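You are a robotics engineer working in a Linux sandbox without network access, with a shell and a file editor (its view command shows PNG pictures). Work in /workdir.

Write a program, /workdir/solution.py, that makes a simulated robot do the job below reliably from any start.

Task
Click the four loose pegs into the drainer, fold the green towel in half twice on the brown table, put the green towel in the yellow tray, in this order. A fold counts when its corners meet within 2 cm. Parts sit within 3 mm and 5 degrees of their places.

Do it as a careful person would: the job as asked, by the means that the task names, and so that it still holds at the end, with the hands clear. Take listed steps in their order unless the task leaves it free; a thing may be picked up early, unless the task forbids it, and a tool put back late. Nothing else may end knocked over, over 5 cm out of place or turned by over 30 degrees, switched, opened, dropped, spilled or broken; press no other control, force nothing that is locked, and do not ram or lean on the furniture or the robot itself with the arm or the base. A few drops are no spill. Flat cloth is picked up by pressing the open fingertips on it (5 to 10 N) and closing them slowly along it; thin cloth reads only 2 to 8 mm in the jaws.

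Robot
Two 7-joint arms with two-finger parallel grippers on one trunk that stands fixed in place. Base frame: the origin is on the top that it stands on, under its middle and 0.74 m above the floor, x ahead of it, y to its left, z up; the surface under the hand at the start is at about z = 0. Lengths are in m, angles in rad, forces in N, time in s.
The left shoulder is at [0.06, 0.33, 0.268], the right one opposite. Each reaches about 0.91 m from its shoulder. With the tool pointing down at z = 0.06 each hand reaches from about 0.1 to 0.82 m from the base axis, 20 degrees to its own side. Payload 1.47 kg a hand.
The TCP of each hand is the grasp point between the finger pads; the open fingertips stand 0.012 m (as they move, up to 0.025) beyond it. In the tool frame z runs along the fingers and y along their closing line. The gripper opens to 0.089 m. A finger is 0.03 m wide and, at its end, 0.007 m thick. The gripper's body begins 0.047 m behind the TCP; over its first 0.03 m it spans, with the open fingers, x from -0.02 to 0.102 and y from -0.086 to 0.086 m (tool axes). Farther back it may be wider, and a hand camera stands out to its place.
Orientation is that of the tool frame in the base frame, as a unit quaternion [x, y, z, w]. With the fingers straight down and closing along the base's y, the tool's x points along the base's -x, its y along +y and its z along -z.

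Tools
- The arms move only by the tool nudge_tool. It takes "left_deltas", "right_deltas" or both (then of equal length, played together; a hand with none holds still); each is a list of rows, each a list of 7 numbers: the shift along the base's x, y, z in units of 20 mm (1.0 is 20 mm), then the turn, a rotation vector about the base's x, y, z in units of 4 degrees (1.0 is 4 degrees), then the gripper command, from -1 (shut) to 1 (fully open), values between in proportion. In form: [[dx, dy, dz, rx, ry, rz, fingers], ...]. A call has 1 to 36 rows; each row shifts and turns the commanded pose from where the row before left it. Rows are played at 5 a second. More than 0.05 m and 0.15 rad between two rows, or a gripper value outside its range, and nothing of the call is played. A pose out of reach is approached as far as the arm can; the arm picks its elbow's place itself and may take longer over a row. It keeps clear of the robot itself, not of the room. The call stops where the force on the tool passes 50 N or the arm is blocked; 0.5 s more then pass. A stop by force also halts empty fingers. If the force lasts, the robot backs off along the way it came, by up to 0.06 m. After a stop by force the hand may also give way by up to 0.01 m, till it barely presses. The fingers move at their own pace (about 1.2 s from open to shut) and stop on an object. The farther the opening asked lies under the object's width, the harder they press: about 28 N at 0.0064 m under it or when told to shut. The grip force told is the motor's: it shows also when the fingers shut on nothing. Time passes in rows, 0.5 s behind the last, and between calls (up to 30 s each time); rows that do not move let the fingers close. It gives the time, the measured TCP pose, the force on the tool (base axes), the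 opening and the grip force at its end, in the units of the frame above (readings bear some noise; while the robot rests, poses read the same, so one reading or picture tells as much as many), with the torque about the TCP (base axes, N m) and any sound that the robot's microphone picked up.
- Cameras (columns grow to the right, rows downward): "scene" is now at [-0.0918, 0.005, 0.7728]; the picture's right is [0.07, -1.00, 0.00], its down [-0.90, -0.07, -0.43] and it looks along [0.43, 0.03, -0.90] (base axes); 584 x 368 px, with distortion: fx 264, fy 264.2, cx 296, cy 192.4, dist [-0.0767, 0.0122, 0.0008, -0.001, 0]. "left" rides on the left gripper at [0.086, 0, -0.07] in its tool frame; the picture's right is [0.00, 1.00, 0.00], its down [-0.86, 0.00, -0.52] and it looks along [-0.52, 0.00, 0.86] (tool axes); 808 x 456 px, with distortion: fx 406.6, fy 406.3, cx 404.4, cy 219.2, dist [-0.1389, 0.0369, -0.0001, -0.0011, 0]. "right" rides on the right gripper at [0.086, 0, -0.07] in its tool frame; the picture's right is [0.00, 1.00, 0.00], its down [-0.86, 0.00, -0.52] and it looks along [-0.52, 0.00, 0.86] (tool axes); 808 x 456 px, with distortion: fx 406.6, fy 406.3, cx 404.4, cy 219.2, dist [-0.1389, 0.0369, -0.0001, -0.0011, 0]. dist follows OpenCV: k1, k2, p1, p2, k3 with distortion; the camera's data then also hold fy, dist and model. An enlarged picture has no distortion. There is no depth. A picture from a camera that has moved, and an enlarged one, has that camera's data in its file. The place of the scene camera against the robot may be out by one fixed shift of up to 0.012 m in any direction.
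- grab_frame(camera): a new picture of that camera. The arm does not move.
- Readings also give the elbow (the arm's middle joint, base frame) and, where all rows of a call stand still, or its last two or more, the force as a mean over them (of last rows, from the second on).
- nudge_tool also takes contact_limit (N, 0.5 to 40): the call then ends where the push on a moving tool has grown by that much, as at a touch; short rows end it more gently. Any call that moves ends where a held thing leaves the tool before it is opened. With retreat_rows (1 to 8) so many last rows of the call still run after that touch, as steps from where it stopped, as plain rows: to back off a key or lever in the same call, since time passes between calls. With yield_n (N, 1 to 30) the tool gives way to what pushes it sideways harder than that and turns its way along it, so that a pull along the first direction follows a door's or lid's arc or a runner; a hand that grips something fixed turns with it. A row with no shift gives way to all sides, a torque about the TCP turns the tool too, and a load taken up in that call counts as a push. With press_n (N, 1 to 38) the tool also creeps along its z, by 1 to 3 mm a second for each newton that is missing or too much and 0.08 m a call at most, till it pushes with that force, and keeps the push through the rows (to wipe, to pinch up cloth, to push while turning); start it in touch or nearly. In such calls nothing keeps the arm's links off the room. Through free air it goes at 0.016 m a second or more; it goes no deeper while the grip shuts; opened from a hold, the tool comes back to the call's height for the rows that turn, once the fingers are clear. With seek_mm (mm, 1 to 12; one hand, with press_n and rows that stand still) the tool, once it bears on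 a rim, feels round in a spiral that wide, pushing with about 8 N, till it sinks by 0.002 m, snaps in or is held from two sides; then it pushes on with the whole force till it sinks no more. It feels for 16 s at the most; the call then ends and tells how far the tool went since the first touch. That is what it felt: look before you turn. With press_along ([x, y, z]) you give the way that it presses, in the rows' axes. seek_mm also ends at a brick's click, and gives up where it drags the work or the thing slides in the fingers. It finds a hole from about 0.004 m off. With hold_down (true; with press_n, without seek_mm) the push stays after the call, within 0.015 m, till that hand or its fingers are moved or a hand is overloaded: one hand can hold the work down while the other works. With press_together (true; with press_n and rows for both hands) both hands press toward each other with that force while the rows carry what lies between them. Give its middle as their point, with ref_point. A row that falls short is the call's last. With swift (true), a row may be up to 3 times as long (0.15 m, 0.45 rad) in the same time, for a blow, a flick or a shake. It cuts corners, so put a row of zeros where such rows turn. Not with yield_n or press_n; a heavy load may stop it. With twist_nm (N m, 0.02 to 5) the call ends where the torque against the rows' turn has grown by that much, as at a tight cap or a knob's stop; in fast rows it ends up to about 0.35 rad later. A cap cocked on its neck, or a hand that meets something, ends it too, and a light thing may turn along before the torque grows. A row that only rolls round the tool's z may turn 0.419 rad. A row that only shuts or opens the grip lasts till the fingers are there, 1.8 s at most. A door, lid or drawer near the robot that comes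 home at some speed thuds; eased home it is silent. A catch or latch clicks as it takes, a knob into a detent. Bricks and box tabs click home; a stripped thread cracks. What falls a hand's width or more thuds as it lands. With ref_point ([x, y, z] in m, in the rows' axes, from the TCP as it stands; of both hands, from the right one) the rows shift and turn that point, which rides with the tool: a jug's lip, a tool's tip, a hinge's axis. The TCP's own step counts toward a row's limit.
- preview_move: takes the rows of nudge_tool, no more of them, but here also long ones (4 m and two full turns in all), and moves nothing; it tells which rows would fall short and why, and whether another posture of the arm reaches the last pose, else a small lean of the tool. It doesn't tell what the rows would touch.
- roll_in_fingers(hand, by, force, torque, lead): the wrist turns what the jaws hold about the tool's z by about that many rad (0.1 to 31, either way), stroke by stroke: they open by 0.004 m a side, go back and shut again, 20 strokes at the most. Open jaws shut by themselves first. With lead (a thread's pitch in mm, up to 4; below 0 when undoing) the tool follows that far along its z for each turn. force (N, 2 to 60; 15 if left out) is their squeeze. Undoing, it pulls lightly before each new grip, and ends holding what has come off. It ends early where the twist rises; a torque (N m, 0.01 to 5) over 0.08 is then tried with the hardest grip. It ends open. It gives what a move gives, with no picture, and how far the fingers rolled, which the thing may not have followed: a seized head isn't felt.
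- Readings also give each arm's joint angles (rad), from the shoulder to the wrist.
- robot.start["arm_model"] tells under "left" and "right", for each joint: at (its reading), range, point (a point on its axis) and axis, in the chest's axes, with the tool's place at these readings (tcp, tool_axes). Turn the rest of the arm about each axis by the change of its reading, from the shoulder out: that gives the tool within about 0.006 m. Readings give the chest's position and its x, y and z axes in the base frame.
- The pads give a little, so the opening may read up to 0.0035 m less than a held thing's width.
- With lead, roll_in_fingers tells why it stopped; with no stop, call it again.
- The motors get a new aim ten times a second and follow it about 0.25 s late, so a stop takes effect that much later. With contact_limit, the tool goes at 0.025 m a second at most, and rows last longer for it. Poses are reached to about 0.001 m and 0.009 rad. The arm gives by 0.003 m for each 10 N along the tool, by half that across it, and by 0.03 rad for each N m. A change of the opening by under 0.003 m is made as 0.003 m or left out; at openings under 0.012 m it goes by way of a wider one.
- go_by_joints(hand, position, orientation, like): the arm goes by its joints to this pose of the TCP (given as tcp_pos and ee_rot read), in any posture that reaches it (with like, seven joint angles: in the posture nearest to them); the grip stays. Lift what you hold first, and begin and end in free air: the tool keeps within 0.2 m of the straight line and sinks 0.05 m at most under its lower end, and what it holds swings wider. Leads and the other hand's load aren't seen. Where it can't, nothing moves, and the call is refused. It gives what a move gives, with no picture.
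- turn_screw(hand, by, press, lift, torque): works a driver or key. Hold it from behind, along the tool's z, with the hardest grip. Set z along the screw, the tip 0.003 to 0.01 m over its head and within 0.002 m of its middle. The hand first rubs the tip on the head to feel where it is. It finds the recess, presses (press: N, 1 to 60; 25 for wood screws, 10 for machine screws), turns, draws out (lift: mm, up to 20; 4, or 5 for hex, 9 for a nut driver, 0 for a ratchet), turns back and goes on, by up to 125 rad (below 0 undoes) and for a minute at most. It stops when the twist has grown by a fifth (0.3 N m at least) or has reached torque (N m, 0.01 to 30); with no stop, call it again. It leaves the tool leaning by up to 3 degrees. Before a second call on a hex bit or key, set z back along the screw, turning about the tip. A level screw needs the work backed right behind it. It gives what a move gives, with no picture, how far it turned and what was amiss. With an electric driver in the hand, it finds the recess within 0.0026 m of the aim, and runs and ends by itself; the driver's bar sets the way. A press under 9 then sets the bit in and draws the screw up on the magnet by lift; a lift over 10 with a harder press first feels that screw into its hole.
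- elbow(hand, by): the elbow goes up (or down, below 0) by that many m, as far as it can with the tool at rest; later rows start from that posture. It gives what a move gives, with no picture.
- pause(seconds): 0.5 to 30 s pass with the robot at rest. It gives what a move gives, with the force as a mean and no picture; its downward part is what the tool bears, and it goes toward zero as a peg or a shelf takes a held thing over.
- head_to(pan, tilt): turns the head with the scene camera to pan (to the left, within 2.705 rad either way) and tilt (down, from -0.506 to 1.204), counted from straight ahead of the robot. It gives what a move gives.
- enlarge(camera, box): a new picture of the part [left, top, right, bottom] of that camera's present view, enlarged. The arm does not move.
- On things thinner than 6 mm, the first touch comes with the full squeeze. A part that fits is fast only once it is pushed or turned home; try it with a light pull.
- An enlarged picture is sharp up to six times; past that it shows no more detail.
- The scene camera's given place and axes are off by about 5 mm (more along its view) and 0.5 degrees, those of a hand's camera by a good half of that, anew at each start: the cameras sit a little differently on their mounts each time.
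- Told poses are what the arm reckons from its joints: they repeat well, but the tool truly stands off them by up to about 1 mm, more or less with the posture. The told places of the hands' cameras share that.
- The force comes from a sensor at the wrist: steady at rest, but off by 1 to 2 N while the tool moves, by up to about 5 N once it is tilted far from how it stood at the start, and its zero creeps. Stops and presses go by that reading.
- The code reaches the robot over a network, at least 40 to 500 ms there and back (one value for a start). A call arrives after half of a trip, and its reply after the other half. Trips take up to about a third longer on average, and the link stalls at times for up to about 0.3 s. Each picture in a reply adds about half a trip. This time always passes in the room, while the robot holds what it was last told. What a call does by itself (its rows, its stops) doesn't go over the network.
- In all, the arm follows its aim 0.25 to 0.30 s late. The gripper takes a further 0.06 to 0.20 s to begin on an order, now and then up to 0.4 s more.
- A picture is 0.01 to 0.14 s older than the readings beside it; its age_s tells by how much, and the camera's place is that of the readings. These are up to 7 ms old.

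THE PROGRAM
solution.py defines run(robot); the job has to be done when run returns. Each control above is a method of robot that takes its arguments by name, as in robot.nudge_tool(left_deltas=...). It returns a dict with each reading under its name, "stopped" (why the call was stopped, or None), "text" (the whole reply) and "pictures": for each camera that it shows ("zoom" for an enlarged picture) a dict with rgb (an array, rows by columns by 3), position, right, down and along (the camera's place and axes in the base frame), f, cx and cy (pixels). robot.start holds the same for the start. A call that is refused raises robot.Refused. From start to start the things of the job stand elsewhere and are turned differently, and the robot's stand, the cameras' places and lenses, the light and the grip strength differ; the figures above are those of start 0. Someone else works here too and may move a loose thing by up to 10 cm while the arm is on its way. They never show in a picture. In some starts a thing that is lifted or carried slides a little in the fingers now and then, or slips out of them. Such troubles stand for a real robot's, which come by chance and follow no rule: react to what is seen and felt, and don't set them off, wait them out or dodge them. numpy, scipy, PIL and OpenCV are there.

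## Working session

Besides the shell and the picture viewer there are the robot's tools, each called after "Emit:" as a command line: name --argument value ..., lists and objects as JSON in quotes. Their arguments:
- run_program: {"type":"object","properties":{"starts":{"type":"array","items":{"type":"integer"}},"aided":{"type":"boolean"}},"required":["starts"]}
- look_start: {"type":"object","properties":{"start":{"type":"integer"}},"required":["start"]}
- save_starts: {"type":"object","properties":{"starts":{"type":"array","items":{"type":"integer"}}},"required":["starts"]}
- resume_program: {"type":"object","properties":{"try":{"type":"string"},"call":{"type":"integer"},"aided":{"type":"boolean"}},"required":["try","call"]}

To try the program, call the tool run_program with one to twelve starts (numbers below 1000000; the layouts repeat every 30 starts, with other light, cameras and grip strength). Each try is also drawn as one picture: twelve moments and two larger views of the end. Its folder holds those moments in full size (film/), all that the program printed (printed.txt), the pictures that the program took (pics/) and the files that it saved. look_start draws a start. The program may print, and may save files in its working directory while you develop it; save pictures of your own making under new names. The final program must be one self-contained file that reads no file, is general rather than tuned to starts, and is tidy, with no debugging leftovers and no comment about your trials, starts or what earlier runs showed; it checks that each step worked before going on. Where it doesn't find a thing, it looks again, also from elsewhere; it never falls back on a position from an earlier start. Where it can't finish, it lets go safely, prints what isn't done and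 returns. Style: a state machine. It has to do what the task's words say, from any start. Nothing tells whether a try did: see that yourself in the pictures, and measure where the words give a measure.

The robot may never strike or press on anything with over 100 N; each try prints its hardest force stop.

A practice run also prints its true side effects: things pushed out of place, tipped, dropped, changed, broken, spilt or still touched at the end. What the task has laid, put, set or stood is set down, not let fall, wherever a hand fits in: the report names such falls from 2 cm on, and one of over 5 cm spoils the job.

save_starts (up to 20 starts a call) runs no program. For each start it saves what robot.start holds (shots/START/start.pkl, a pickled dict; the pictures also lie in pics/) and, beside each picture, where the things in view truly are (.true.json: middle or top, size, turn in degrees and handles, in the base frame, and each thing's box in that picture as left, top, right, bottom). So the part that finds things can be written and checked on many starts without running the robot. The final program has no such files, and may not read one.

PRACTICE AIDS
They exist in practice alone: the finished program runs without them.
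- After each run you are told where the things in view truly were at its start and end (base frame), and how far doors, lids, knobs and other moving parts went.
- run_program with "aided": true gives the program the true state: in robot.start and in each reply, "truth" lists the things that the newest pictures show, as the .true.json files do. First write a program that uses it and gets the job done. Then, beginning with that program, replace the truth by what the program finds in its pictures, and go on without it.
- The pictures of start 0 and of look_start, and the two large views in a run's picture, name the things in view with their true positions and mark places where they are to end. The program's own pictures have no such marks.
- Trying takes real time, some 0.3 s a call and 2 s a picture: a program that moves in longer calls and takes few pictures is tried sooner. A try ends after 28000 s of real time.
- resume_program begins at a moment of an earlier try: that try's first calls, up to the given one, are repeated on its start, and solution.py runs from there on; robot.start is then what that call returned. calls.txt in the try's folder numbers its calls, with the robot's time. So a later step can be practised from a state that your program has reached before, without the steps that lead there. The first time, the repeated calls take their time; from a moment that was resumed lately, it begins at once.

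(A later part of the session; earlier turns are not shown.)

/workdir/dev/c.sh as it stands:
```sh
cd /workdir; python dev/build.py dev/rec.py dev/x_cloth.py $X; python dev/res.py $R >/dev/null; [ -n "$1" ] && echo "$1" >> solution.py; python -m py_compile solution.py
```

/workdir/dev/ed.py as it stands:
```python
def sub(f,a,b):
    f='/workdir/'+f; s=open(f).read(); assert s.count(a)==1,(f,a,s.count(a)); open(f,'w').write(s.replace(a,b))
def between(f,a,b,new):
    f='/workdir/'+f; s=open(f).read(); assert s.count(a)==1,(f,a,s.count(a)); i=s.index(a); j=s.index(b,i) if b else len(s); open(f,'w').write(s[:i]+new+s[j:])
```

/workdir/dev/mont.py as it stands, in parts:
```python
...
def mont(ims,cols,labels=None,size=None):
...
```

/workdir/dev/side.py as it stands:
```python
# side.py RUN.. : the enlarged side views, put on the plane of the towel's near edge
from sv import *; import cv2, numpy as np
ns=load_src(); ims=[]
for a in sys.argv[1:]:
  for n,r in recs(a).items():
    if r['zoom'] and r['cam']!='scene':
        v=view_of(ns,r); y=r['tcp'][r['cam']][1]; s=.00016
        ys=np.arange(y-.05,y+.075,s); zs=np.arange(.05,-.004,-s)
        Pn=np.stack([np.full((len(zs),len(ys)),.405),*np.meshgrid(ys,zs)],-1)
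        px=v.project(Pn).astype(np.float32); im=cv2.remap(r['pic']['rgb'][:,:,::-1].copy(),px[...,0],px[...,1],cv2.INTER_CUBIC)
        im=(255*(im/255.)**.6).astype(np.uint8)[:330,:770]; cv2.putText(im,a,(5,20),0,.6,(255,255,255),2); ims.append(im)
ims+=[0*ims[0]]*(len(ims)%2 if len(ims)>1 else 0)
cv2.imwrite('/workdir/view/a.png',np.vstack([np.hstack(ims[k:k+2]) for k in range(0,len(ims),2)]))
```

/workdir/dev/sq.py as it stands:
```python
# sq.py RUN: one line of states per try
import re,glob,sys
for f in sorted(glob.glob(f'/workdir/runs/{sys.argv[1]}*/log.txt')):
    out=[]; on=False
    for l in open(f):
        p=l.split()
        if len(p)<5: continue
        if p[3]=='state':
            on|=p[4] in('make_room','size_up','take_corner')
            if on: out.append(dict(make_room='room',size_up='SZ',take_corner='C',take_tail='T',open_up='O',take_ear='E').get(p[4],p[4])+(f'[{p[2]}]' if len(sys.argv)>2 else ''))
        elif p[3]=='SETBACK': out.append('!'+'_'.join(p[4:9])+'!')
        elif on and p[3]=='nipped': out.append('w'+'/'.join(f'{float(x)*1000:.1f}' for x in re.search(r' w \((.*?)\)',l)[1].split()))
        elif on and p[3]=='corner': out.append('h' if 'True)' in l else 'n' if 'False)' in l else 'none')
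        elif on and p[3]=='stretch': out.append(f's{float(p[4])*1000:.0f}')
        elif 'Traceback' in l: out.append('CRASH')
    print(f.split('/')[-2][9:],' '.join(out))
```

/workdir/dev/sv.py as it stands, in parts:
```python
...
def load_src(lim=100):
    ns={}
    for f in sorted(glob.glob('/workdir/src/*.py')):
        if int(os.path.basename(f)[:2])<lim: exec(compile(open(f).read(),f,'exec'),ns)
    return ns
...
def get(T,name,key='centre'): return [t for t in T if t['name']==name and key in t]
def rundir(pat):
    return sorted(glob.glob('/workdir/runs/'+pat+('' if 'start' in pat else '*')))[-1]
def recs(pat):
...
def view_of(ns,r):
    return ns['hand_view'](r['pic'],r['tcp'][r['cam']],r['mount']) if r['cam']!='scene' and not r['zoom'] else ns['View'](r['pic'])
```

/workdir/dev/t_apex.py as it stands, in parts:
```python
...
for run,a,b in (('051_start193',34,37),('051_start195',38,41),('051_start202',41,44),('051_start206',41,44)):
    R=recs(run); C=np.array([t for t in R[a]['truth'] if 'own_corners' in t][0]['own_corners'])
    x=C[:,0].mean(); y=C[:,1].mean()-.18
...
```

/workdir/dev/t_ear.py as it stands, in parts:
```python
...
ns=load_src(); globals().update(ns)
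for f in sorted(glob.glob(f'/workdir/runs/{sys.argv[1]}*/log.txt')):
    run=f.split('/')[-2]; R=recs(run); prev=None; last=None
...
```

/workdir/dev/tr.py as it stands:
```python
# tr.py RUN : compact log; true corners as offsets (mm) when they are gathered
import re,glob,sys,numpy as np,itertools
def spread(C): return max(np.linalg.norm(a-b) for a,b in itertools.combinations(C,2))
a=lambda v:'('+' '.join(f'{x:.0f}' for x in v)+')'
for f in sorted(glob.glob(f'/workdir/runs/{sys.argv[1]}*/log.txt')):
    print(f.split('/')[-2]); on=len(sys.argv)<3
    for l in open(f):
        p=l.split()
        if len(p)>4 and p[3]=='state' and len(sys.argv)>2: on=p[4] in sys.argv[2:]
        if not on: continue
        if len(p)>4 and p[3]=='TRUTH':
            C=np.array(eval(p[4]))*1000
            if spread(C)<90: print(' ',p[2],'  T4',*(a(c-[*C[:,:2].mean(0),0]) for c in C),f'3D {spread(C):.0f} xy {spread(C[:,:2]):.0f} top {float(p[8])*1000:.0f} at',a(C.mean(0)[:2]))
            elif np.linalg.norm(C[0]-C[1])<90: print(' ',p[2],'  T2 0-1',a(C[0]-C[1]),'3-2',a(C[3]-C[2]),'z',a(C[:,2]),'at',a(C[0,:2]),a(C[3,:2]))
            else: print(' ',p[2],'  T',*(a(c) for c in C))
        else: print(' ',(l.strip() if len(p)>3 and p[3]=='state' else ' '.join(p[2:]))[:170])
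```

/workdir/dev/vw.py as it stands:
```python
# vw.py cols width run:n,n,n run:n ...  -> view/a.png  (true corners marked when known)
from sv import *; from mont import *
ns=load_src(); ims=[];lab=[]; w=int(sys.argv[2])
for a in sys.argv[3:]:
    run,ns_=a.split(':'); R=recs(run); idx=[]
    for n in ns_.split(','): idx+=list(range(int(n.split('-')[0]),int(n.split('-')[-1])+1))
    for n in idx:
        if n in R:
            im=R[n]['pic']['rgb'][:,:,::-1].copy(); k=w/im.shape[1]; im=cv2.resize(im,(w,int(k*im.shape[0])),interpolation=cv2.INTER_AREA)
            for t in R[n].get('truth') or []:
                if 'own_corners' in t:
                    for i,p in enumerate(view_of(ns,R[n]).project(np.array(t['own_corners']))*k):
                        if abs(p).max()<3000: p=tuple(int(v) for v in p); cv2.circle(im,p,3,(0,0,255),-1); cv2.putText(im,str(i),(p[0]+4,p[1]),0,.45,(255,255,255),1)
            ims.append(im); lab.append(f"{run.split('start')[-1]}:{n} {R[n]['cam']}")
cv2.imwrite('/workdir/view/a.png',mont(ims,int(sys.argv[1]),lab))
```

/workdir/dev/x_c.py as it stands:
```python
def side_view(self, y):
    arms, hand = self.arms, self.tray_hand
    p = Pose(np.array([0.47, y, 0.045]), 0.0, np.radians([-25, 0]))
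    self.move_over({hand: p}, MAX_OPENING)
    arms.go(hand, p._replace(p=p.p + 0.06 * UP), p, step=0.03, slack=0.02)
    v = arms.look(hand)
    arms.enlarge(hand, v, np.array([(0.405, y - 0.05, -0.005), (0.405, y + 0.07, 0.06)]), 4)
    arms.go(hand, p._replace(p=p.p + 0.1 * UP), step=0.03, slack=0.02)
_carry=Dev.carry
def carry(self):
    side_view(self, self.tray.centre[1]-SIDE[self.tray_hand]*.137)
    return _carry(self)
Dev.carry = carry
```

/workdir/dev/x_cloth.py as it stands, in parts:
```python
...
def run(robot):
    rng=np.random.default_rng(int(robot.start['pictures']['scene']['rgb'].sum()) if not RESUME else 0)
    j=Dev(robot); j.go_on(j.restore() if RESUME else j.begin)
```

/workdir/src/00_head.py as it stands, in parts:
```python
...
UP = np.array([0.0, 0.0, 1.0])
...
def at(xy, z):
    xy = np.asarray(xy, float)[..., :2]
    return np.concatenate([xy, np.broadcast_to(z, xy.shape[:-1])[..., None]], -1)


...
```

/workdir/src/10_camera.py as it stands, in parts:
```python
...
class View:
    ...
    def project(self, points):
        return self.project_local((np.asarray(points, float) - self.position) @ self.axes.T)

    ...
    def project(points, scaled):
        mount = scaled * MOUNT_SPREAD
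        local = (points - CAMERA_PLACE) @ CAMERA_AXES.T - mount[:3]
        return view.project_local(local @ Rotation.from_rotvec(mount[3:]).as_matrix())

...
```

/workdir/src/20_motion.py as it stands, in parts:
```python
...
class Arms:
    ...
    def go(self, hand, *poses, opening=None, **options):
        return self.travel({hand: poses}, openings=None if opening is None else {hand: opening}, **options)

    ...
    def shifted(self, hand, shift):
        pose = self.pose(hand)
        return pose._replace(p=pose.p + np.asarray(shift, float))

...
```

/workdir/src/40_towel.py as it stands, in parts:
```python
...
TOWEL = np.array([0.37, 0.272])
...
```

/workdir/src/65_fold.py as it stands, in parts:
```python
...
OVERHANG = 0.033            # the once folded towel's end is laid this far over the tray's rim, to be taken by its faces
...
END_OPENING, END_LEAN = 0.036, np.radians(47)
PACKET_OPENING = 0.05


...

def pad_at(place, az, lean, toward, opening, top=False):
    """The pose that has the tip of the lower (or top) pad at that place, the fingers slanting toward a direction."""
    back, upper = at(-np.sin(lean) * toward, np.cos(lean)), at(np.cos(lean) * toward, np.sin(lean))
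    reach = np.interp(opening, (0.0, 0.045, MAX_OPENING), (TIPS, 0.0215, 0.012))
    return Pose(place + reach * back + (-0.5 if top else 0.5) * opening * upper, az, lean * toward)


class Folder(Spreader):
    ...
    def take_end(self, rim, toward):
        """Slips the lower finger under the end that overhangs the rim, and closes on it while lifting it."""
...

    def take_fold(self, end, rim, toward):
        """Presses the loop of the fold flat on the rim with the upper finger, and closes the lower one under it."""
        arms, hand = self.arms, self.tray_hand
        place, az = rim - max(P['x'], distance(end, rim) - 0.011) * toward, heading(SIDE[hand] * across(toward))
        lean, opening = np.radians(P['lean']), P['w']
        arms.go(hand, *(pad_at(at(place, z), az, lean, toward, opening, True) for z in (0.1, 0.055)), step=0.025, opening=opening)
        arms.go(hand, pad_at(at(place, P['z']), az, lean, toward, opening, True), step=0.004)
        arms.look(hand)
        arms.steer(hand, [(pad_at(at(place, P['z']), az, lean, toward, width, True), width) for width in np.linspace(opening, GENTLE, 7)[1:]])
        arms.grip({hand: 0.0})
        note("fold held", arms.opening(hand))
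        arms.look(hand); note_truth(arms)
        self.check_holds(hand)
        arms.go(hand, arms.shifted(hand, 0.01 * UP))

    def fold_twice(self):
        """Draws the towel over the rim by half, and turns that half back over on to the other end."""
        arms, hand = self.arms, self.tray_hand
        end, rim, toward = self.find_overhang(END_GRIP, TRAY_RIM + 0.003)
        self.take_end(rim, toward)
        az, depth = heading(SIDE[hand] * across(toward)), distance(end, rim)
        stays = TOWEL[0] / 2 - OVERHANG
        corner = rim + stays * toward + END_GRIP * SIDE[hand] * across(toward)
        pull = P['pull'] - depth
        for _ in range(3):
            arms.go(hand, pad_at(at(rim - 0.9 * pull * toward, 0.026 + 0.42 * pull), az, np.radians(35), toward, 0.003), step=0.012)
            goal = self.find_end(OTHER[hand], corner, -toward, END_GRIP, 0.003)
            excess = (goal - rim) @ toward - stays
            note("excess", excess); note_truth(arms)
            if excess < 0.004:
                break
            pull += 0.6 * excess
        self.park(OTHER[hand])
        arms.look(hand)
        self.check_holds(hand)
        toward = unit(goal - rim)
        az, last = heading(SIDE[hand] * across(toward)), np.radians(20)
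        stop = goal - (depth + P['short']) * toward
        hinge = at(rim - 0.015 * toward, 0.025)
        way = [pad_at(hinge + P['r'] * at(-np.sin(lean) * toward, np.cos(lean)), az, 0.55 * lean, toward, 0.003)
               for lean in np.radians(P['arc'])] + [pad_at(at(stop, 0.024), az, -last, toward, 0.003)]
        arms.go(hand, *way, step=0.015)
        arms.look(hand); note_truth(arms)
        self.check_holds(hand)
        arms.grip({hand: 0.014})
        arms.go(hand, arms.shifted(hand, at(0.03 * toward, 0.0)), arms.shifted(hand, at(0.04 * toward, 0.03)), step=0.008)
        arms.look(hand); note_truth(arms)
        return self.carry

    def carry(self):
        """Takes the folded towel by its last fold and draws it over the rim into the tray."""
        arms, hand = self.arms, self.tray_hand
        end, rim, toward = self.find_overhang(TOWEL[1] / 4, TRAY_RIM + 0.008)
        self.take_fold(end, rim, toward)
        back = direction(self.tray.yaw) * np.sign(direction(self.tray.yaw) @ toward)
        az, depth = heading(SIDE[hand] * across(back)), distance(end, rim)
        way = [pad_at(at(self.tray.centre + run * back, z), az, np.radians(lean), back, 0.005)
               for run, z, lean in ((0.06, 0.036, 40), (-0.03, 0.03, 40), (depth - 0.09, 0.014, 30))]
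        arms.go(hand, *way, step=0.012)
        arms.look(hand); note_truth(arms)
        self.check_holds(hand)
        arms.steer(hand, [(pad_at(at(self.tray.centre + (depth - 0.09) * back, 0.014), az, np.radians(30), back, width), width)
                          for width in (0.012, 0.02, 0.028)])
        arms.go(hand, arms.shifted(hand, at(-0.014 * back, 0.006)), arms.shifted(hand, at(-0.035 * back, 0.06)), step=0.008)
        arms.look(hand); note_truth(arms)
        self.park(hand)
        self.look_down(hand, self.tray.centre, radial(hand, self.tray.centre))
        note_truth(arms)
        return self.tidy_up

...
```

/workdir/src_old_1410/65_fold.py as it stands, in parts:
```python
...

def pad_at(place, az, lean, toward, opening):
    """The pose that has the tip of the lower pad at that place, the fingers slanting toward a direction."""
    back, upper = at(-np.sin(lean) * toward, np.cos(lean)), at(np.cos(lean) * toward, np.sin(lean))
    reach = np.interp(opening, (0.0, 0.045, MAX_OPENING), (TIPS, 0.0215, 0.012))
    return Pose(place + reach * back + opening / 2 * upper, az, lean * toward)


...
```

View /workdir/view/a.png

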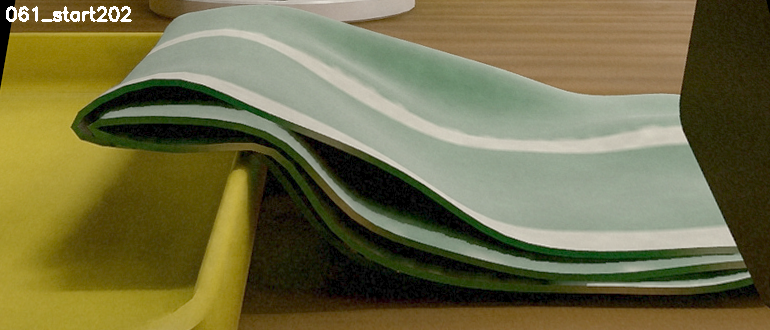

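```bash
cd /workdir/dev; python vw.py 3 530 061_start202:14-19
```

```text
(no output)
```

View /workdir/view/a.png

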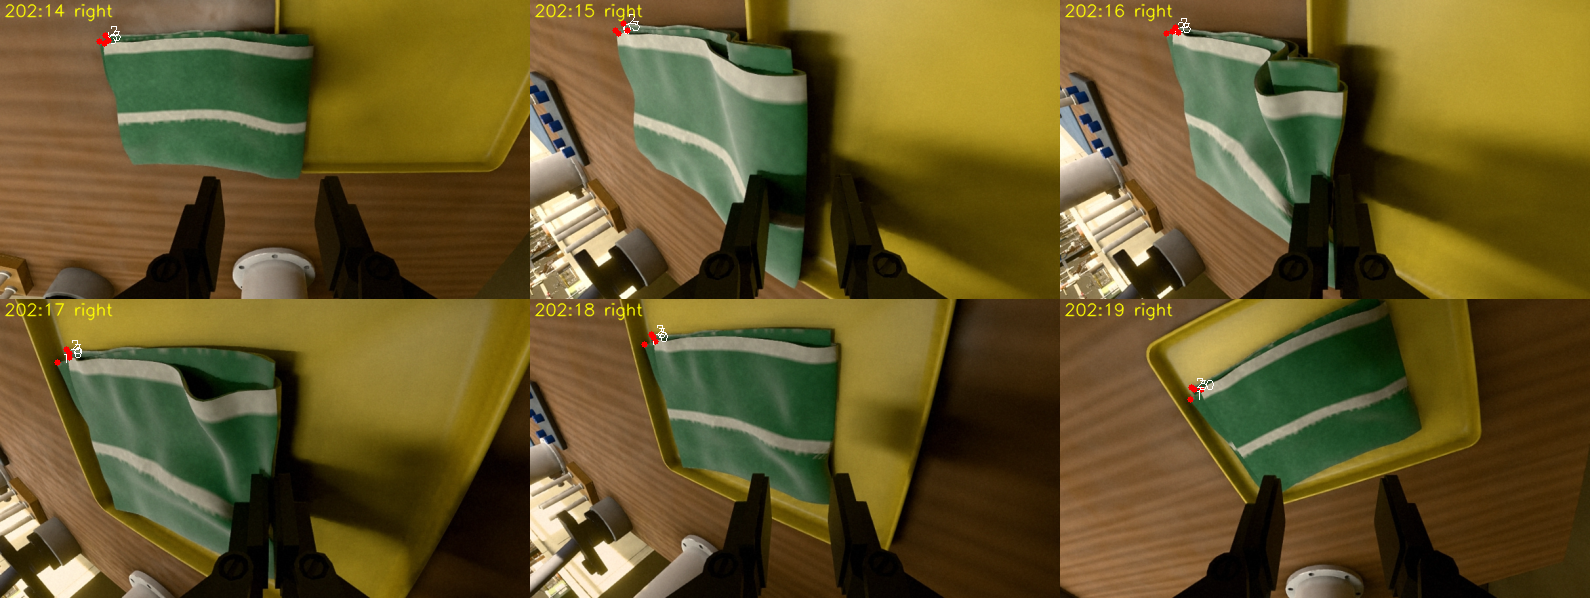

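```bash
cd /workdir; python - <<'E'
import sys; sys.path.insert(0,'dev')
from ed import *
sub('src/65_fold.py','        self.take_fold(end, rim, toward)\n','        self.take_end(rim, toward)\n        arms.go(hand, arms.shifted(hand, 0.008 * UP))\n')
between('src/65_fold.py','    def take_fold(','    def fold_twice','')
E
X=dev/x_c.py R="051_start202:fold_twice" sh dev/c.sh "Dev.tidy_up=lambda self: None; P.update(r=.163,arc=(40,20,0,-20))"
```

```text
(no output)
```

Emit:
resume_program --try "051_start202" --call 161 --aided true

```text
start 202: the program ran to its end; ended at 380 s after 61 calls; force stops 0; side effects: none; picture: runs/062_start202/film.png
truly, at the start (base frame, m): drainer peg middle [0.021, 0.176, 0.061], turned -109.0 degrees; drainer peg middle [0.068, 0.16, 0.061], turned -109.0 degrees; drainer peg middle [0.004, 0.129, 0.061], turned -109.0 degrees; drainer peg middle [0.051, 0.113, 0.061], turned -109.0 degrees; green towel middle [0.25, -0.082, 0.021], its own corners [[0.157, -0.08, 0.001], [0.245, -0.133, 0.001], [0.377, -0.078, 0.001], [0.288, -0.133, 0.003]], 20% lying open; yellow tray top [0.29, -0.394, 0.004], turned 115.0 degrees; glassware drainer middle [0.225, 0.205, 0.064], turned -90.0 degrees; yellow tray middle [0.29, -0.394, 0.011], turned -65.0 degrees
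truly, at the end (base frame, m): drainer peg middle [0.021, 0.176, 0.061], turned -109.0 degrees; drainer peg middle [0.068, 0.16, 0.061], turned -109.0 degrees; drainer peg middle [0.004, 0.129, 0.061], turned -109.0 degrees; drainer peg middle [0.051, 0.113, 0.061], turned -109.0 degrees; green towel middle [0.369, -0.444, 0.007], its own corners [[0.434, -0.359, 0.011], [0.432, -0.353, 0.011], [0.434, -0.355, 0.006], [0.43, -0.357, 0.005]], 26% lying open; brown table top [0.285, -0.08, 0.0], turned 90.0 degrees; yellow tray top [0.369, -0.453, 0.004], turned 180.0 degrees; yellow tray middle [0.369, -0.453, 0.011], turned 0.0 degrees; glassware drainer middle [0.225, 0.205, 0.064], turned -90.0 degrees; peg block middle [0.036, 0.145, 0.01], turned -109.0 degrees
```

```bash
cd /workdir; python dev/tr.py 062 | tail -16; cd dev; python side.py 062_start202; cp ../view/a.png ../view/b.png; python vw.py 3 500 062_start202:15-17; python -c "
import cv2,numpy as np
a=cv2.imread('/workdir/view/a.png');b=cv2.imread('/workdir/view/b.png');b=np.pad(b,((0,0),(0,a.shape[1]-b.shape[1]),(0,0)));cv2.imwrite('/workdir/view/a.png',np.vstack([a,b]))"
```

```text
  v7 end left [0.3497,-0.1753]
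  v7 excess -0.004024
  v7   T2 0-1 (-8 -2 2) 3-2 (-5 -1 0) z (112 110 1 1) at (400 -502) (400 -177)
  v9   T4 (-6 -4 27) (2 -2 22) (5 4 1) (-0 2 1) 3D 29 xy 13 top 39 at (400 -180)
  v10   T4 (-2 -2 8) (-0 4 8) (4 -0 2) (-1 -2 1) 3D 9 xy 6 top 32 at (401 -176)
  c192 t332 v10 state carry 148
  v13   T4 (-2 -2 8) (-0 4 8) (4 -0 2) (-1 -2 1) 3D 9 xy 6 top 32 at (401 -176)
  v13 box ([0.321,-0.2245] 1.571 [0.099,0.141])
  v14 end right [0.335,-0.3495]
  v14 overhang 0.0265
  v15 end held 0.0044
  v16   T4 (-2 -2 7) (0 4 6) (4 -0 2) (-2 -2 1) 3D 8 xy 6 top 45 at (402 -176)
  v17   T4 (2 -3 11) (-0 3 11) (2 1 6) (-2 -1 5) 3D 7 xy 6 top 35 at (432 -356)
  v18   T4 (2 -3 11) (-0 3 11) (2 1 6) (-2 -1 5) 3D 7 xy 6 top 17 at (432 -356)
  v19   T4 (2 -3 11) (-0 3 11) (2 1 6) (-2 -1 5) 3D 7 xy 6 top 17 at (432 -356)
  c222 t380 v19 state <lambda> 261
```

View /workdir/view/a.png

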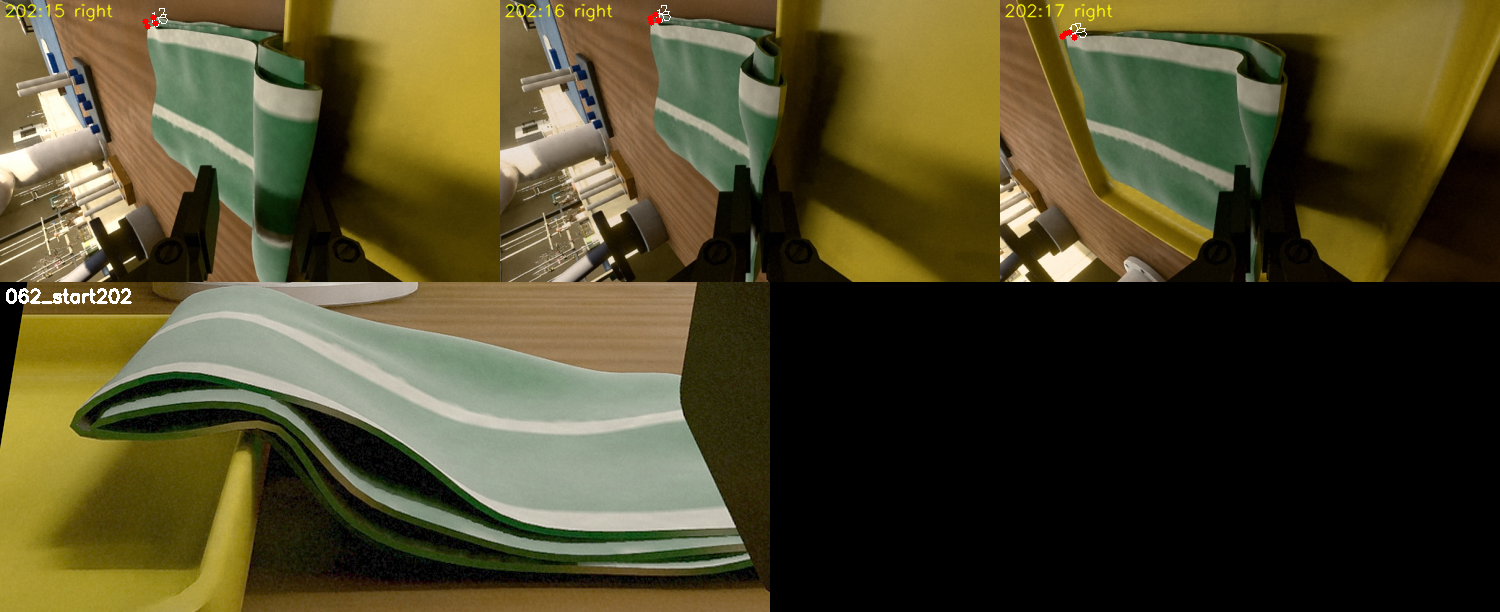

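```bash
cd /workdir
python - <<'E'
import sys; sys.path.insert(0,'dev')
from ed import *
f='src/65_fold.py'
sub(f,"        stays = TOWEL[0] / 2 - OVERHANG\n","")
sub(f,"corner = rim + stays * toward","corner = rim + STAYS * toward")
sub(f,"pull = P['pull'] - depth","pull = 0.197 - depth")
sub(f,"@ toward - stays","@ toward - STAYS")
sub(f,"(depth + P['short'])","(depth + 0.007)")
sub(f,"        hinge = at(rim - 0.015 * toward, 0.025)\n","        hinge, radius = at(goal - 0.166 * toward, 0.025), TOWEL[0] / 2 - depth - 0.005\n")
sub(f,"hinge + P['r'] *","hinge + radius *")
sub(f,"np.radians(P['arc'])","np.radians([40, 20, 0, -20])")
sub(f,"PACKET_OPENING = 0.05\n","STAYS = 0.155               # this much of the towel stays on the table, which brings the second fold just over the rim\n")
sub(f,"def pad_at(place, az, lean, toward, opening, top=False):\n    \"\"\"The pose that has the tip of the lower (or top) pad","def pad_at(place, az, lean, toward, opening):\n    \"\"\"The pose that has the tip of the lower pad")
sub(f,"+ (-0.5 if top else 0.5) * opening * upper","+ opening / 2 * upper")
E
cp -r src src_old_1520; python dev/sq.py 050; python dev/sq.py 051
```

```text
150 room SZ C n w10.6 T n w1.5 O s354 !the_towel_slipped_out! put_down SZ C n w3.4 T h w3.0 O s333 SZ C n w3.0 T n w6.5 O s290 E n w0.0 n w7.6
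154 room SZ C n w3.6 T h w1.2 h h w2.4 O s318 E h T h w3.6 O s323 E h w2.4 O s309 E T n w2.4 O s342 E h w2.4 O s298 E h w2.4 O s398 E T n w2.9 O s352 E h T n w3.6 O s325
155 room SZ C n w2.4 T h w2.4 O s371 SZ w1.5/2.4 O s342 SZ w2.4/2.4 O s352 SZ w2.4/2.7 fold_once fold_twice !the_towel_did_not_fold!
156 room SZ C n w6.7 T h w2.4 O s362 SZ C none h w2.4 T !the_towel's_tail_could_not! put_down SZ C n w2.4 T n w4.0 O s347
158 room SZ C n w3.6 T h !the_towel's_tail_could_not! put_down SZ C h w2.8 T n w2.8 O s348 E h w2.4 O s370 E h w3.2 O s352 E h w2.4
160 room SZ C n w4.5 T !the_towel's_tail_could_not! put_down SZ C none n w6.3 T !the_towel's_tail_could_not! put_down SZ C n w3.3 T !the_towel's_tail_could_not! put_down SZ C n w2.4 T !the_towel's_tail_could_not!
163 room SZ C n w6.4 T n w2.4 O s360 E h w2.4 O s322 SZ C h w2.4 T n w2.8 O s392 E T n w2.4 O s376 E h w2.4 O s305 E h w2.4 O s400 E T n w2.0 O s394 E h w2.4 O s323 SZ w2.0/0.0 !the_towel's_edges_could_not! put_down
164 room SZ C n !stopped_in_row_17_(left! put_down SZ C n n w2.6 T n w2.6 O s339 E h w2.6 O s310 E h w2.6 O s406 E T n w2.6
165 room SZ C n w2.9 T h w2.4 O s332 E h w2.4 O s354 SZ w2.4/2.4 O s353 SZ w2.4/2.4 fold_once fold_twice !the_towel_did_not_fold!
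166 room SZ C n w4.3 T n w2.4 O s325 E h w2.4 O s316 SZ !stopped_in_row_11_(left! put_down SZ !stopped_in_row_3_(left! put_down SZ !stopped_in_row_3_(left! put_down SZ !stopped_in_row_3_(left!
169 room SZ C n w2.3 T h w2.3 O s369 E h w2.3 O s339 SZ C h w0.0 h w2.3 T h h w2.3 O s363 SZ w2.3/2.3
179 room SZ C n w4.1 T n w3.5 O s324 E h w2.4 O s325 SZ w0.0/2.4 !the_towel's_edges_could_not! put_down SZ C n w3.5 T h w3.2 O s383 E h w2.4 O s341 E h w2.4 O s400 E T n w2.4 O s351 E h w2.4 O s312 SZ C n w6.5
184 room SZ n w6.1 T h w10.4 O s345 SZ h w2.5 h w2.5 O s349 SZ w2.5/2.5 fold_once fold_twice !the_towel's_end_does_not!
185 room SZ n w2.8 T n w3.2 O s302 SZ n w2.8 T n w3.7 O s287 SZ none none n w3.2 T n w0.0 n w2.1 O s379 SZ h w2.3 T n w0.0 n w3.9 O s350 SZ h w2.3 T n w3.9 O s331
186 room SZ n w6.1 T n w3.6 O s310 SZ h w2.5 T h w2.5 O s419 E h w2.5 O s349 SZ h w2.5 T h w2.5 O s374 E none SZ h w2.5 T n w3.2 O s365 E h w2.5
188 room SZ n w2.9 T n w7.2 O s278 SZ n w3.6 T n w2.5 O s274 SZ h w2.9 T h w2.5 O s419 E h w2.5 O s349 SZ h w2.5 h w2.5 O s350 SZ w2.5/2.5 fold_once fold_twice !the_towel's_end_does_not!
190 room SZ n w8.0 T !the_towel's_tail_could_not! put_down SZ n w2.9 T n w3.8 O s345 SZ h w2.6 T h w2.9 O s352 SZ h w0.0 h w2.9 T !the_towel's_tail_could_not! put_down SZ none n w4.5 T !the_towel's_tail_could_not! put_down SZ none none none none !no_corner_of_the_towel!
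193 room SZ h w12.3 T !stopped_in_row_12_(right! put_down SZ h w3.2 T h w2.4 O s384 E h w2.4 O s352 SZ w2.4/2.4 fold_once fold_twice carry w10.9 tidy_up
195 room SZ n w5.3 T h w6.9 O s348 SZ h w2.3 T h w3.3 O s329 SZ h w2.3 h w2.3 O s346 SZ w2.3/2.3 fold_once fold_twice carry w7.6 tidy_up
196 room SZ n w6.7 T n n w2.4 O s280 SZ h w2.4 h w2.4 O s348 SZ h w2.4 h w2.4 O s348 SZ h w2.4 h w2.4 O s349
200 room SZ n w3.5 T n w3.9 O s330 SZ h w2.3 T n w3.1 O s365 E h w2.3 O s349 SZ w2.3/2.3 fold_once fold_twice !the_towel's_end_does_not!
202 room SZ n w3.6 T n w4.0 O s327 SZ h w2.5 T n w2.9 O s299 SZ h w2.5 h w2.5 O s351 SZ w2.5/2.5 fold_once fold_twice carry w7.2 tidy_up
206 room SZ n w7.1 T h w4.3 O s365 SZ h w2.4 T h w2.4 O s367 E h w2.4 O s347 SZ h w2.4 h w2.4 O s351 SZ w2.4/2.4 fold_once fold_twice carry w8.0 tidy_up
209 room SZ n w2.7 T n w3.6 O s321 SZ h w3.2 T n w2.7 O s292 SZ h w2.3 h w2.3 O s416 SZ h w2.3 T h w2.3 O s398 E h w2.3 O s351 SZ w2.3/2.3 fold_once fold_twice !the_folded_towel's_end_was!
```

```bash
cd /workdir; nproc; free -g | head -2; cat > dev/ov.py <<'E'
# ov.py cols size RUN_startS[:from-to] ... : the head's zooms of a try, as top views of the patch with true corners
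from sv import *; from mont import *; import re
ns=load_src(); ims=[];lab=[]; w=int(sys.argv[2])
for a in sys.argv[3:]:
    run,*rg=a.split(':'); R=recs(run); lo,hi=map(int,rg[0].split('-')) if rg else (0,999)
    log=open(rundir(run)+'/log.txt').read(); m=re.search(r' plan (\S+) (\S+)',log); far,mid=(float(m[1]),float(m[2])) if m else (.45,0)
    st={}; s=''
    for l in log.splitlines():
        p=l.split()
        if len(p)>4 and p[3]=='state': st[int(p[2][1:])]=p[4]
    zs=[n for n,r in R.items() if r['zoom'] and r['cam']=='scene' and lo<=n<=hi]
    for n in zs:
        r=R[n]; v=view_of(ns,r); s=[x for k,x in st.items() if k<n][-1]
        if n+1 in zs and s in('size_up','tidy_up') and [k for k in st if k<n+1][-1]<n: continue
        k=.62/w; ys=mid+.31-np.arange(w)*k; xs=far+.08-np.arange(int(w*.68))*k
        Y,X=np.meshgrid(ys,xs); px=v.project(np.stack([X,Y,0*X+.002],-1)).astype(np.float32)
        im=cv2.remap(r['pic']['rgb'][:,:,::-1].copy(),px[...,0],px[...,1],cv2.INTER_AREA)
        for t in r.get('truth') or []:
            if 'own_corners' in t:
                for i,c in enumerate(t['own_corners']):
                    p=(int((ys[0]-c[1])/k),int((xs[0]-c[0])/k))
                    if c[2]<.05: cv2.circle(im,p,2,(0,0,255),-1); cv2.putText(im,str(i),(p[0]+3,p[1]),0,.4,(255,255,255),1)
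        ims.append(im); lab.append(f"{run.split('start')[-1]}:{n} {s}")
cv2.imwrite('/workdir/view/a.png',mont(ims,int(sys.argv[1]),lab)); print(len(ims))
E
cd dev; python ov.py 6 300 051_start185 051_start186
```

```text
2
               total        used        free      shared  buff/cache   available
Mem:               3           0           3           0           0           3
31
```

View /workdir/view/a.png

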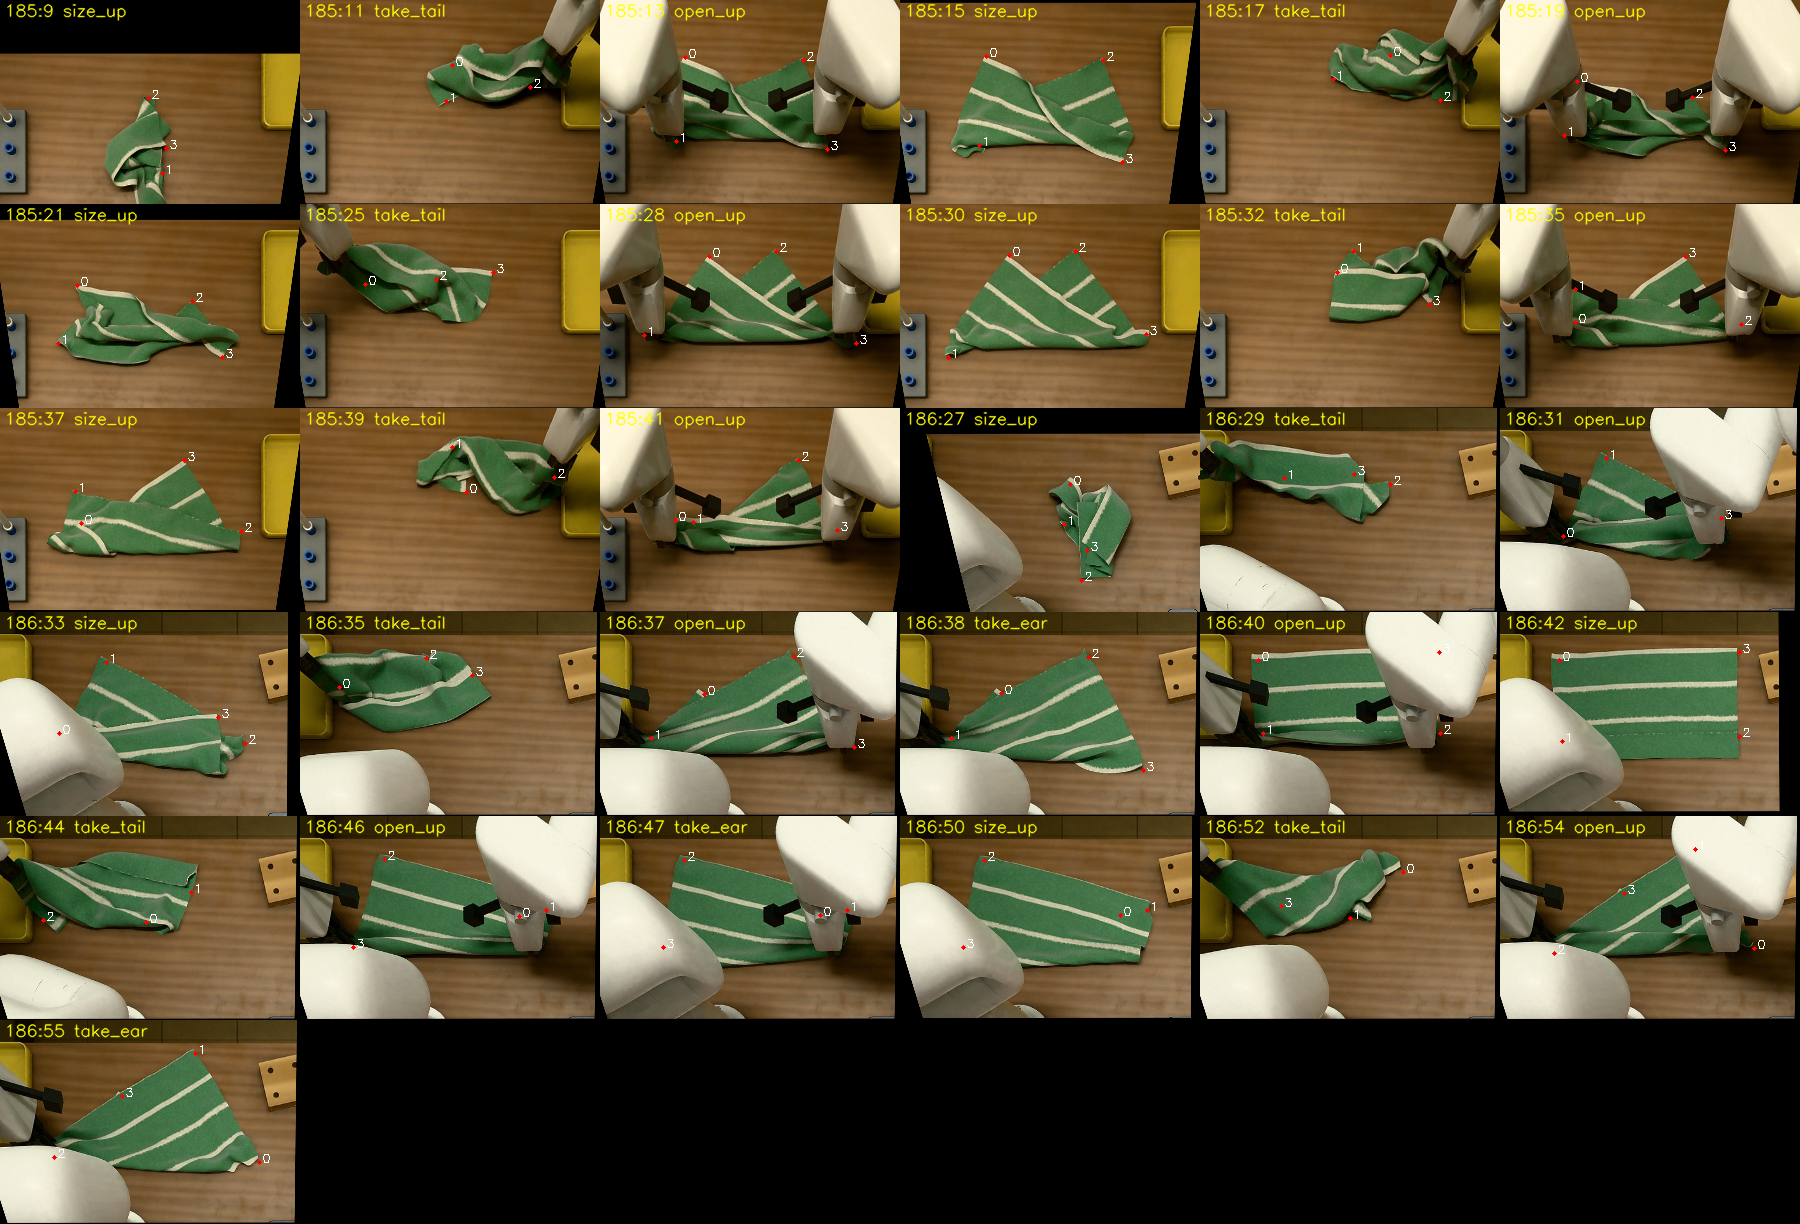

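```bash
cd /workdir; cat > dev/tails.py <<'E'
import re,glob,sys,numpy as np
for f in sorted(glob.glob(f'/workdir/runs/{sys.argv[1]}*/log.txt')):
    st=None; last=''; out=[]
    for l in open(f):
        p=l.split()
        if len(p)<5: continue
        if p[3]=='plan': mid=float(p[5])
        if p[3]=='state': st=p[4]; first=True
        if p[3]=='corner': last=('h' if 'True)' in l else 'n')+' '.join(l.split()[-3:-1])
        if p[3]=='TRUTH' and st=='take_tail' and first:
            first=False; C=np.array(eval(p[4])); T=np.array(eval(l.split('tcp')[1].strip().replace(' ',','))); k=T[:,2].argmin(); h=T[k]; s=1 if k==0 else -1
            out.append(f"[{last}] hand {s*(h[1]-mid)*1000:.0f} d "+','.join(f'{np.linalg.norm(c-h)*1000:.0f}' for c in C))
    print(f.split('/')[-2][9:],' | '.join(out))
E
python dev/tails.py 051; python dev/tails.py 050 | head -6; grep -n "LANE\|def draw_out" -A0 src_old_1310/60_spread.py src_old_1200/60_spread.py; sed -n '/def draw_out/,/def take_tail/p' src_old_1310/60_spread.py
```

```text
184 [ntrue#2 4mm] hand 200 d 277,293,161,54
185 [ntrue#3 45mm] hand 200 d 238,243,129,59 | [ntrue#3 54mm] hand 201 d 187,268,126,62 | [ntrue#1 4mm] hand 200 d 128,36,216,318 | [htrue#2 4mm] hand 201 d 261,244,60,131 | [htrue#3 1mm] hand 201 d 208,255,128,61
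186 [ntrue#1 50mm] hand 201 d 56,147,313,251 | [htrue#1 4mm] hand 201 d 132,62,215,281 | [htrue#3 1mm] hand 200 d 231,306,128,62 | [htrue#2 0mm] hand 201 d 341,238,62,126
188 [ntrue#0 39mm] hand 201 d 78,128,242,230 | [ntrue#1 1mm] hand 200 d 128,83,232,247 | [htrue#2 1mm] hand 200 d 359,271,60,132
190 [ntrue#3 112mm] hand 200 d 147,134,118,87 | [ntrue#0 3mm] hand 200 d 32,27,329,233 | [htrue#3 2mm] hand 201 d 276,270,127,62 | [htrue#1 53mm] hand 201 d 128,95,227,248 | [ntrue#2 1mm] hand 201 d 202,215,54,47
193 [htrue#2 50mm] hand 380 d 312,366,334,285 | [htrue#0 14mm] hand 199 d 54,140,328,227
195 [ntrue#2 1mm] hand 200 d 315,287,156,85 | [htrue#1 6mm] hand 200 d 133,58,233,324
196 [ntrue#1 64mm] hand 200 d 67,137,253,241
200 [ntrue#0 21mm] hand 199 d 60,164,284,237 | [htrue#1 2mm] hand 200 d 134,61,235,355
202 [ntrue#0 32mm] hand 200 d 37,134,287,243 | [htrue#1 1mm] hand 201 d 142,62,274,267
206 [ntrue#2 2mm] hand 200 d 294,230,54,39 | [htrue#1 6mm] hand 200 d 129,61,205,356
209 [ntrue#2 27mm] hand 200 d 321,251,102,57 | [htrue#1 3mm] hand 201 d 85,55,206,193 | [htrue#1 1mm] hand 200 d 119,61,212,371
150 [ntrue#2 1mm] hand 230 d 365,350,177,76 | [ntrue#2 2mm] hand 231 d 314,257,54,32 | [ntrue#2 48mm] hand 230 d 270,296,145,50
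154 [ntrue#2 58mm] hand 231 d 325,307,108,40 | [htrue#1 2mm] hand 231 d 60,214,317,276 | [htrue#1 2mm] hand 230 d 212,58,295,295 | [htrue#2 9mm] hand 231 d 339,297,58,212 | [htrue#1 3mm] hand 230 d 51,216,306,235
155 [ntrue#3 42mm] hand 231 d 251,329,210,63
156 [ntrue#1 48mm] hand 229 d 54,214,340,277 | [htrue#1 5mm] hand 229 d 207,60,258,257 | [ntrue#1 28mm] hand 231 d 206,42,287,306
158 [ntrue#0 35mm] hand 230 d 66,96,277,201 | [htrue#2 2mm] hand 229 d 352,272,62,210
160 [ntrue#0 19mm] hand 231 d 57,126,294,228 | [ntrue#3 21mm] hand 230 d 273,220,133,12 | [ntrue#0 2mm] hand 230 d 49,209,342,245 | [ntrue#2 2mm] hand 230 d 327,254,60,234
```

```bash
cd /workdir; grep -E " edge | end |TRUTH|state" runs/051_start196/log.txt | tail -22 | cut -c1-190; grep -E " edge | end " runs/051_start206/log.txt | tail -9 | cut -c1-170; cd dev; python ov.py 6 300 051_start196:28-99 051_start206:36-46 051_start190:20-99
```

```text
c157 t278 v32 state size_up 464
c161 t286 v33   TRUTH [[0.235,-0.284,0.001],[0.394,-0.252,0.013],[0.379,0.105,0.001],[0.271,-0.003,0.001]] open 0.65 top 0.044 tcp ([0.36,0.2697,0.26] [0.3601,-0.4902,0.2603])
c162 t286 v34   TRUTH [[0.235,-0.284,0.001],[0.394,-0.252,0.013],[0.379,0.105,0.001],[0.271,-0.003,0.001]] open 0.65 top 0.044 tcp ([0.36,0.2697,0.26] [0.3601,-0.4902,0.2603])
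c162 t286 v34 edge ([0.4204,-0.0933] 1.724 [0.3623,0.1654]) 0.06629
c180 t321 v36 state open_up 535
c185 t334 v37   TRUTH [[0.443,-0.279,0.001],[0.282,-0.295,0.012],[0.312,0.07,0.003],[0.411,0.086,0.01]] open 0.66 top 0.041 tcp ([0.2588,0.0594,0.0484] [0.2673,-0.278,0.0485])
c186 t336 v37 state size_up 579
c190 t342 v38   TRUTH [[0.443,-0.28,0.001],[0.281,-0.297,0.01],[0.313,0.069,0.003],[0.411,0.086,0.01]] open 0.71 top 0.021 tcp ([0.3604,0.2702,0.26] [0.3601,-0.4909,0.26])
c191 t342 v39   TRUTH [[0.443,-0.28,0.001],[0.281,-0.297,0.01],[0.313,0.069,0.003],[0.411,0.086,0.01]] open 0.71 top 0.021 tcp ([0.3604,0.2702,0.26] [0.3601,-0.4909,0.26])
c191 t342 v39 edge ([0.4362,-0.1184] 1.675 [0.3794,0.371]) 0.07367
c197 t351 v41 end left [0.4133,0.0699] stripe nan depth 0.188 inside -0.02314
c200 t355 v42 end right [0.4469,-0.308] stripe nan depth 0.216 inside 0.03178
c221 t394 v44 state open_up 667
c226 t408 v45   TRUTH [[0.282,-0.296,0.003],[0.438,-0.296,0.012],[0.45,0.073,0.001],[0.282,0.074,0.006]] open 0.74 top 0.039 tcp ([0.2598,0.0608,0.049] [0.2675,-0.2787,0.0479])
c227 t412 v45 state size_up 711
c231 t418 v46   TRUTH [[0.271,-0.296,0.003],[0.438,-0.296,0.012],[0.449,0.073,0.001],[0.277,0.074,0.011]] open 0.81 top 0.012 tcp ([0.3599,0.2698,0.2596] [0.3601,-0.4903,0.2606])
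c232 t418 v47   TRUTH [[0.271,-0.296,0.003],[0.438,-0.296,0.012],[0.449,0.073,0.001],[0.277,0.074,0.011]] open 0.81 top 0.012 tcp ([0.3599,0.2698,0.2596] [0.3601,-0.4903,0.2606])
c232 t418 v47 edge ([0.456,-0.1349] 1.565 [0.3809,0.3735]) 0.08536
c238 t427 v49 end left [0.4518,0.0556] stripe 0.1305 depth 0.224 inside -0.02083
c241 t431 v50 end right [0.4423,-0.3253] stripe nan depth 0.222 inside 0.02973
c262 t469 v52 state open_up 796
c267 t482 v53   TRUTH [[0.447,-0.301,0.001],[0.28,-0.294,0.011],[0.281,0.076,0.004],[0.453,0.068,0.01]] open 0.75 top 0.041 tcp ([0.259,0.0613,0.0476] [0.267,-0.2795,0.0483])
c29 t48 v9 edge ([0.2198,-0.0403] 1.179 [0.1581,0.0227]) 0.02013
c62 t114 v15 edge ([0.3478,-0.104] 1.483 [0.3877,0.3358]) 0.04755
c114 t207 v24 edge ([0.3738,-0.099] 1.641 [0.3849,0.2887]) 0.04912
c143 t252 v29 edge ([0.4444,-0.0995] 1.533 [0.3766,0.3768]) 0.08366
c149 t260 v31 end left [0.4532,0.0887] stripe 0.131 depth 0.222 inside -0.002108
c152 t264 v32 end right [0.4365,-0.2876] stripe 0.1295 depth 0.22 inside 0.003266
c173 t304 v36 strip end right [0.3573,0.0283]
c177 t308 v37 strip end right [0.3526,-0.3329]
c182 t317 v38 end held 0.0028
22
```

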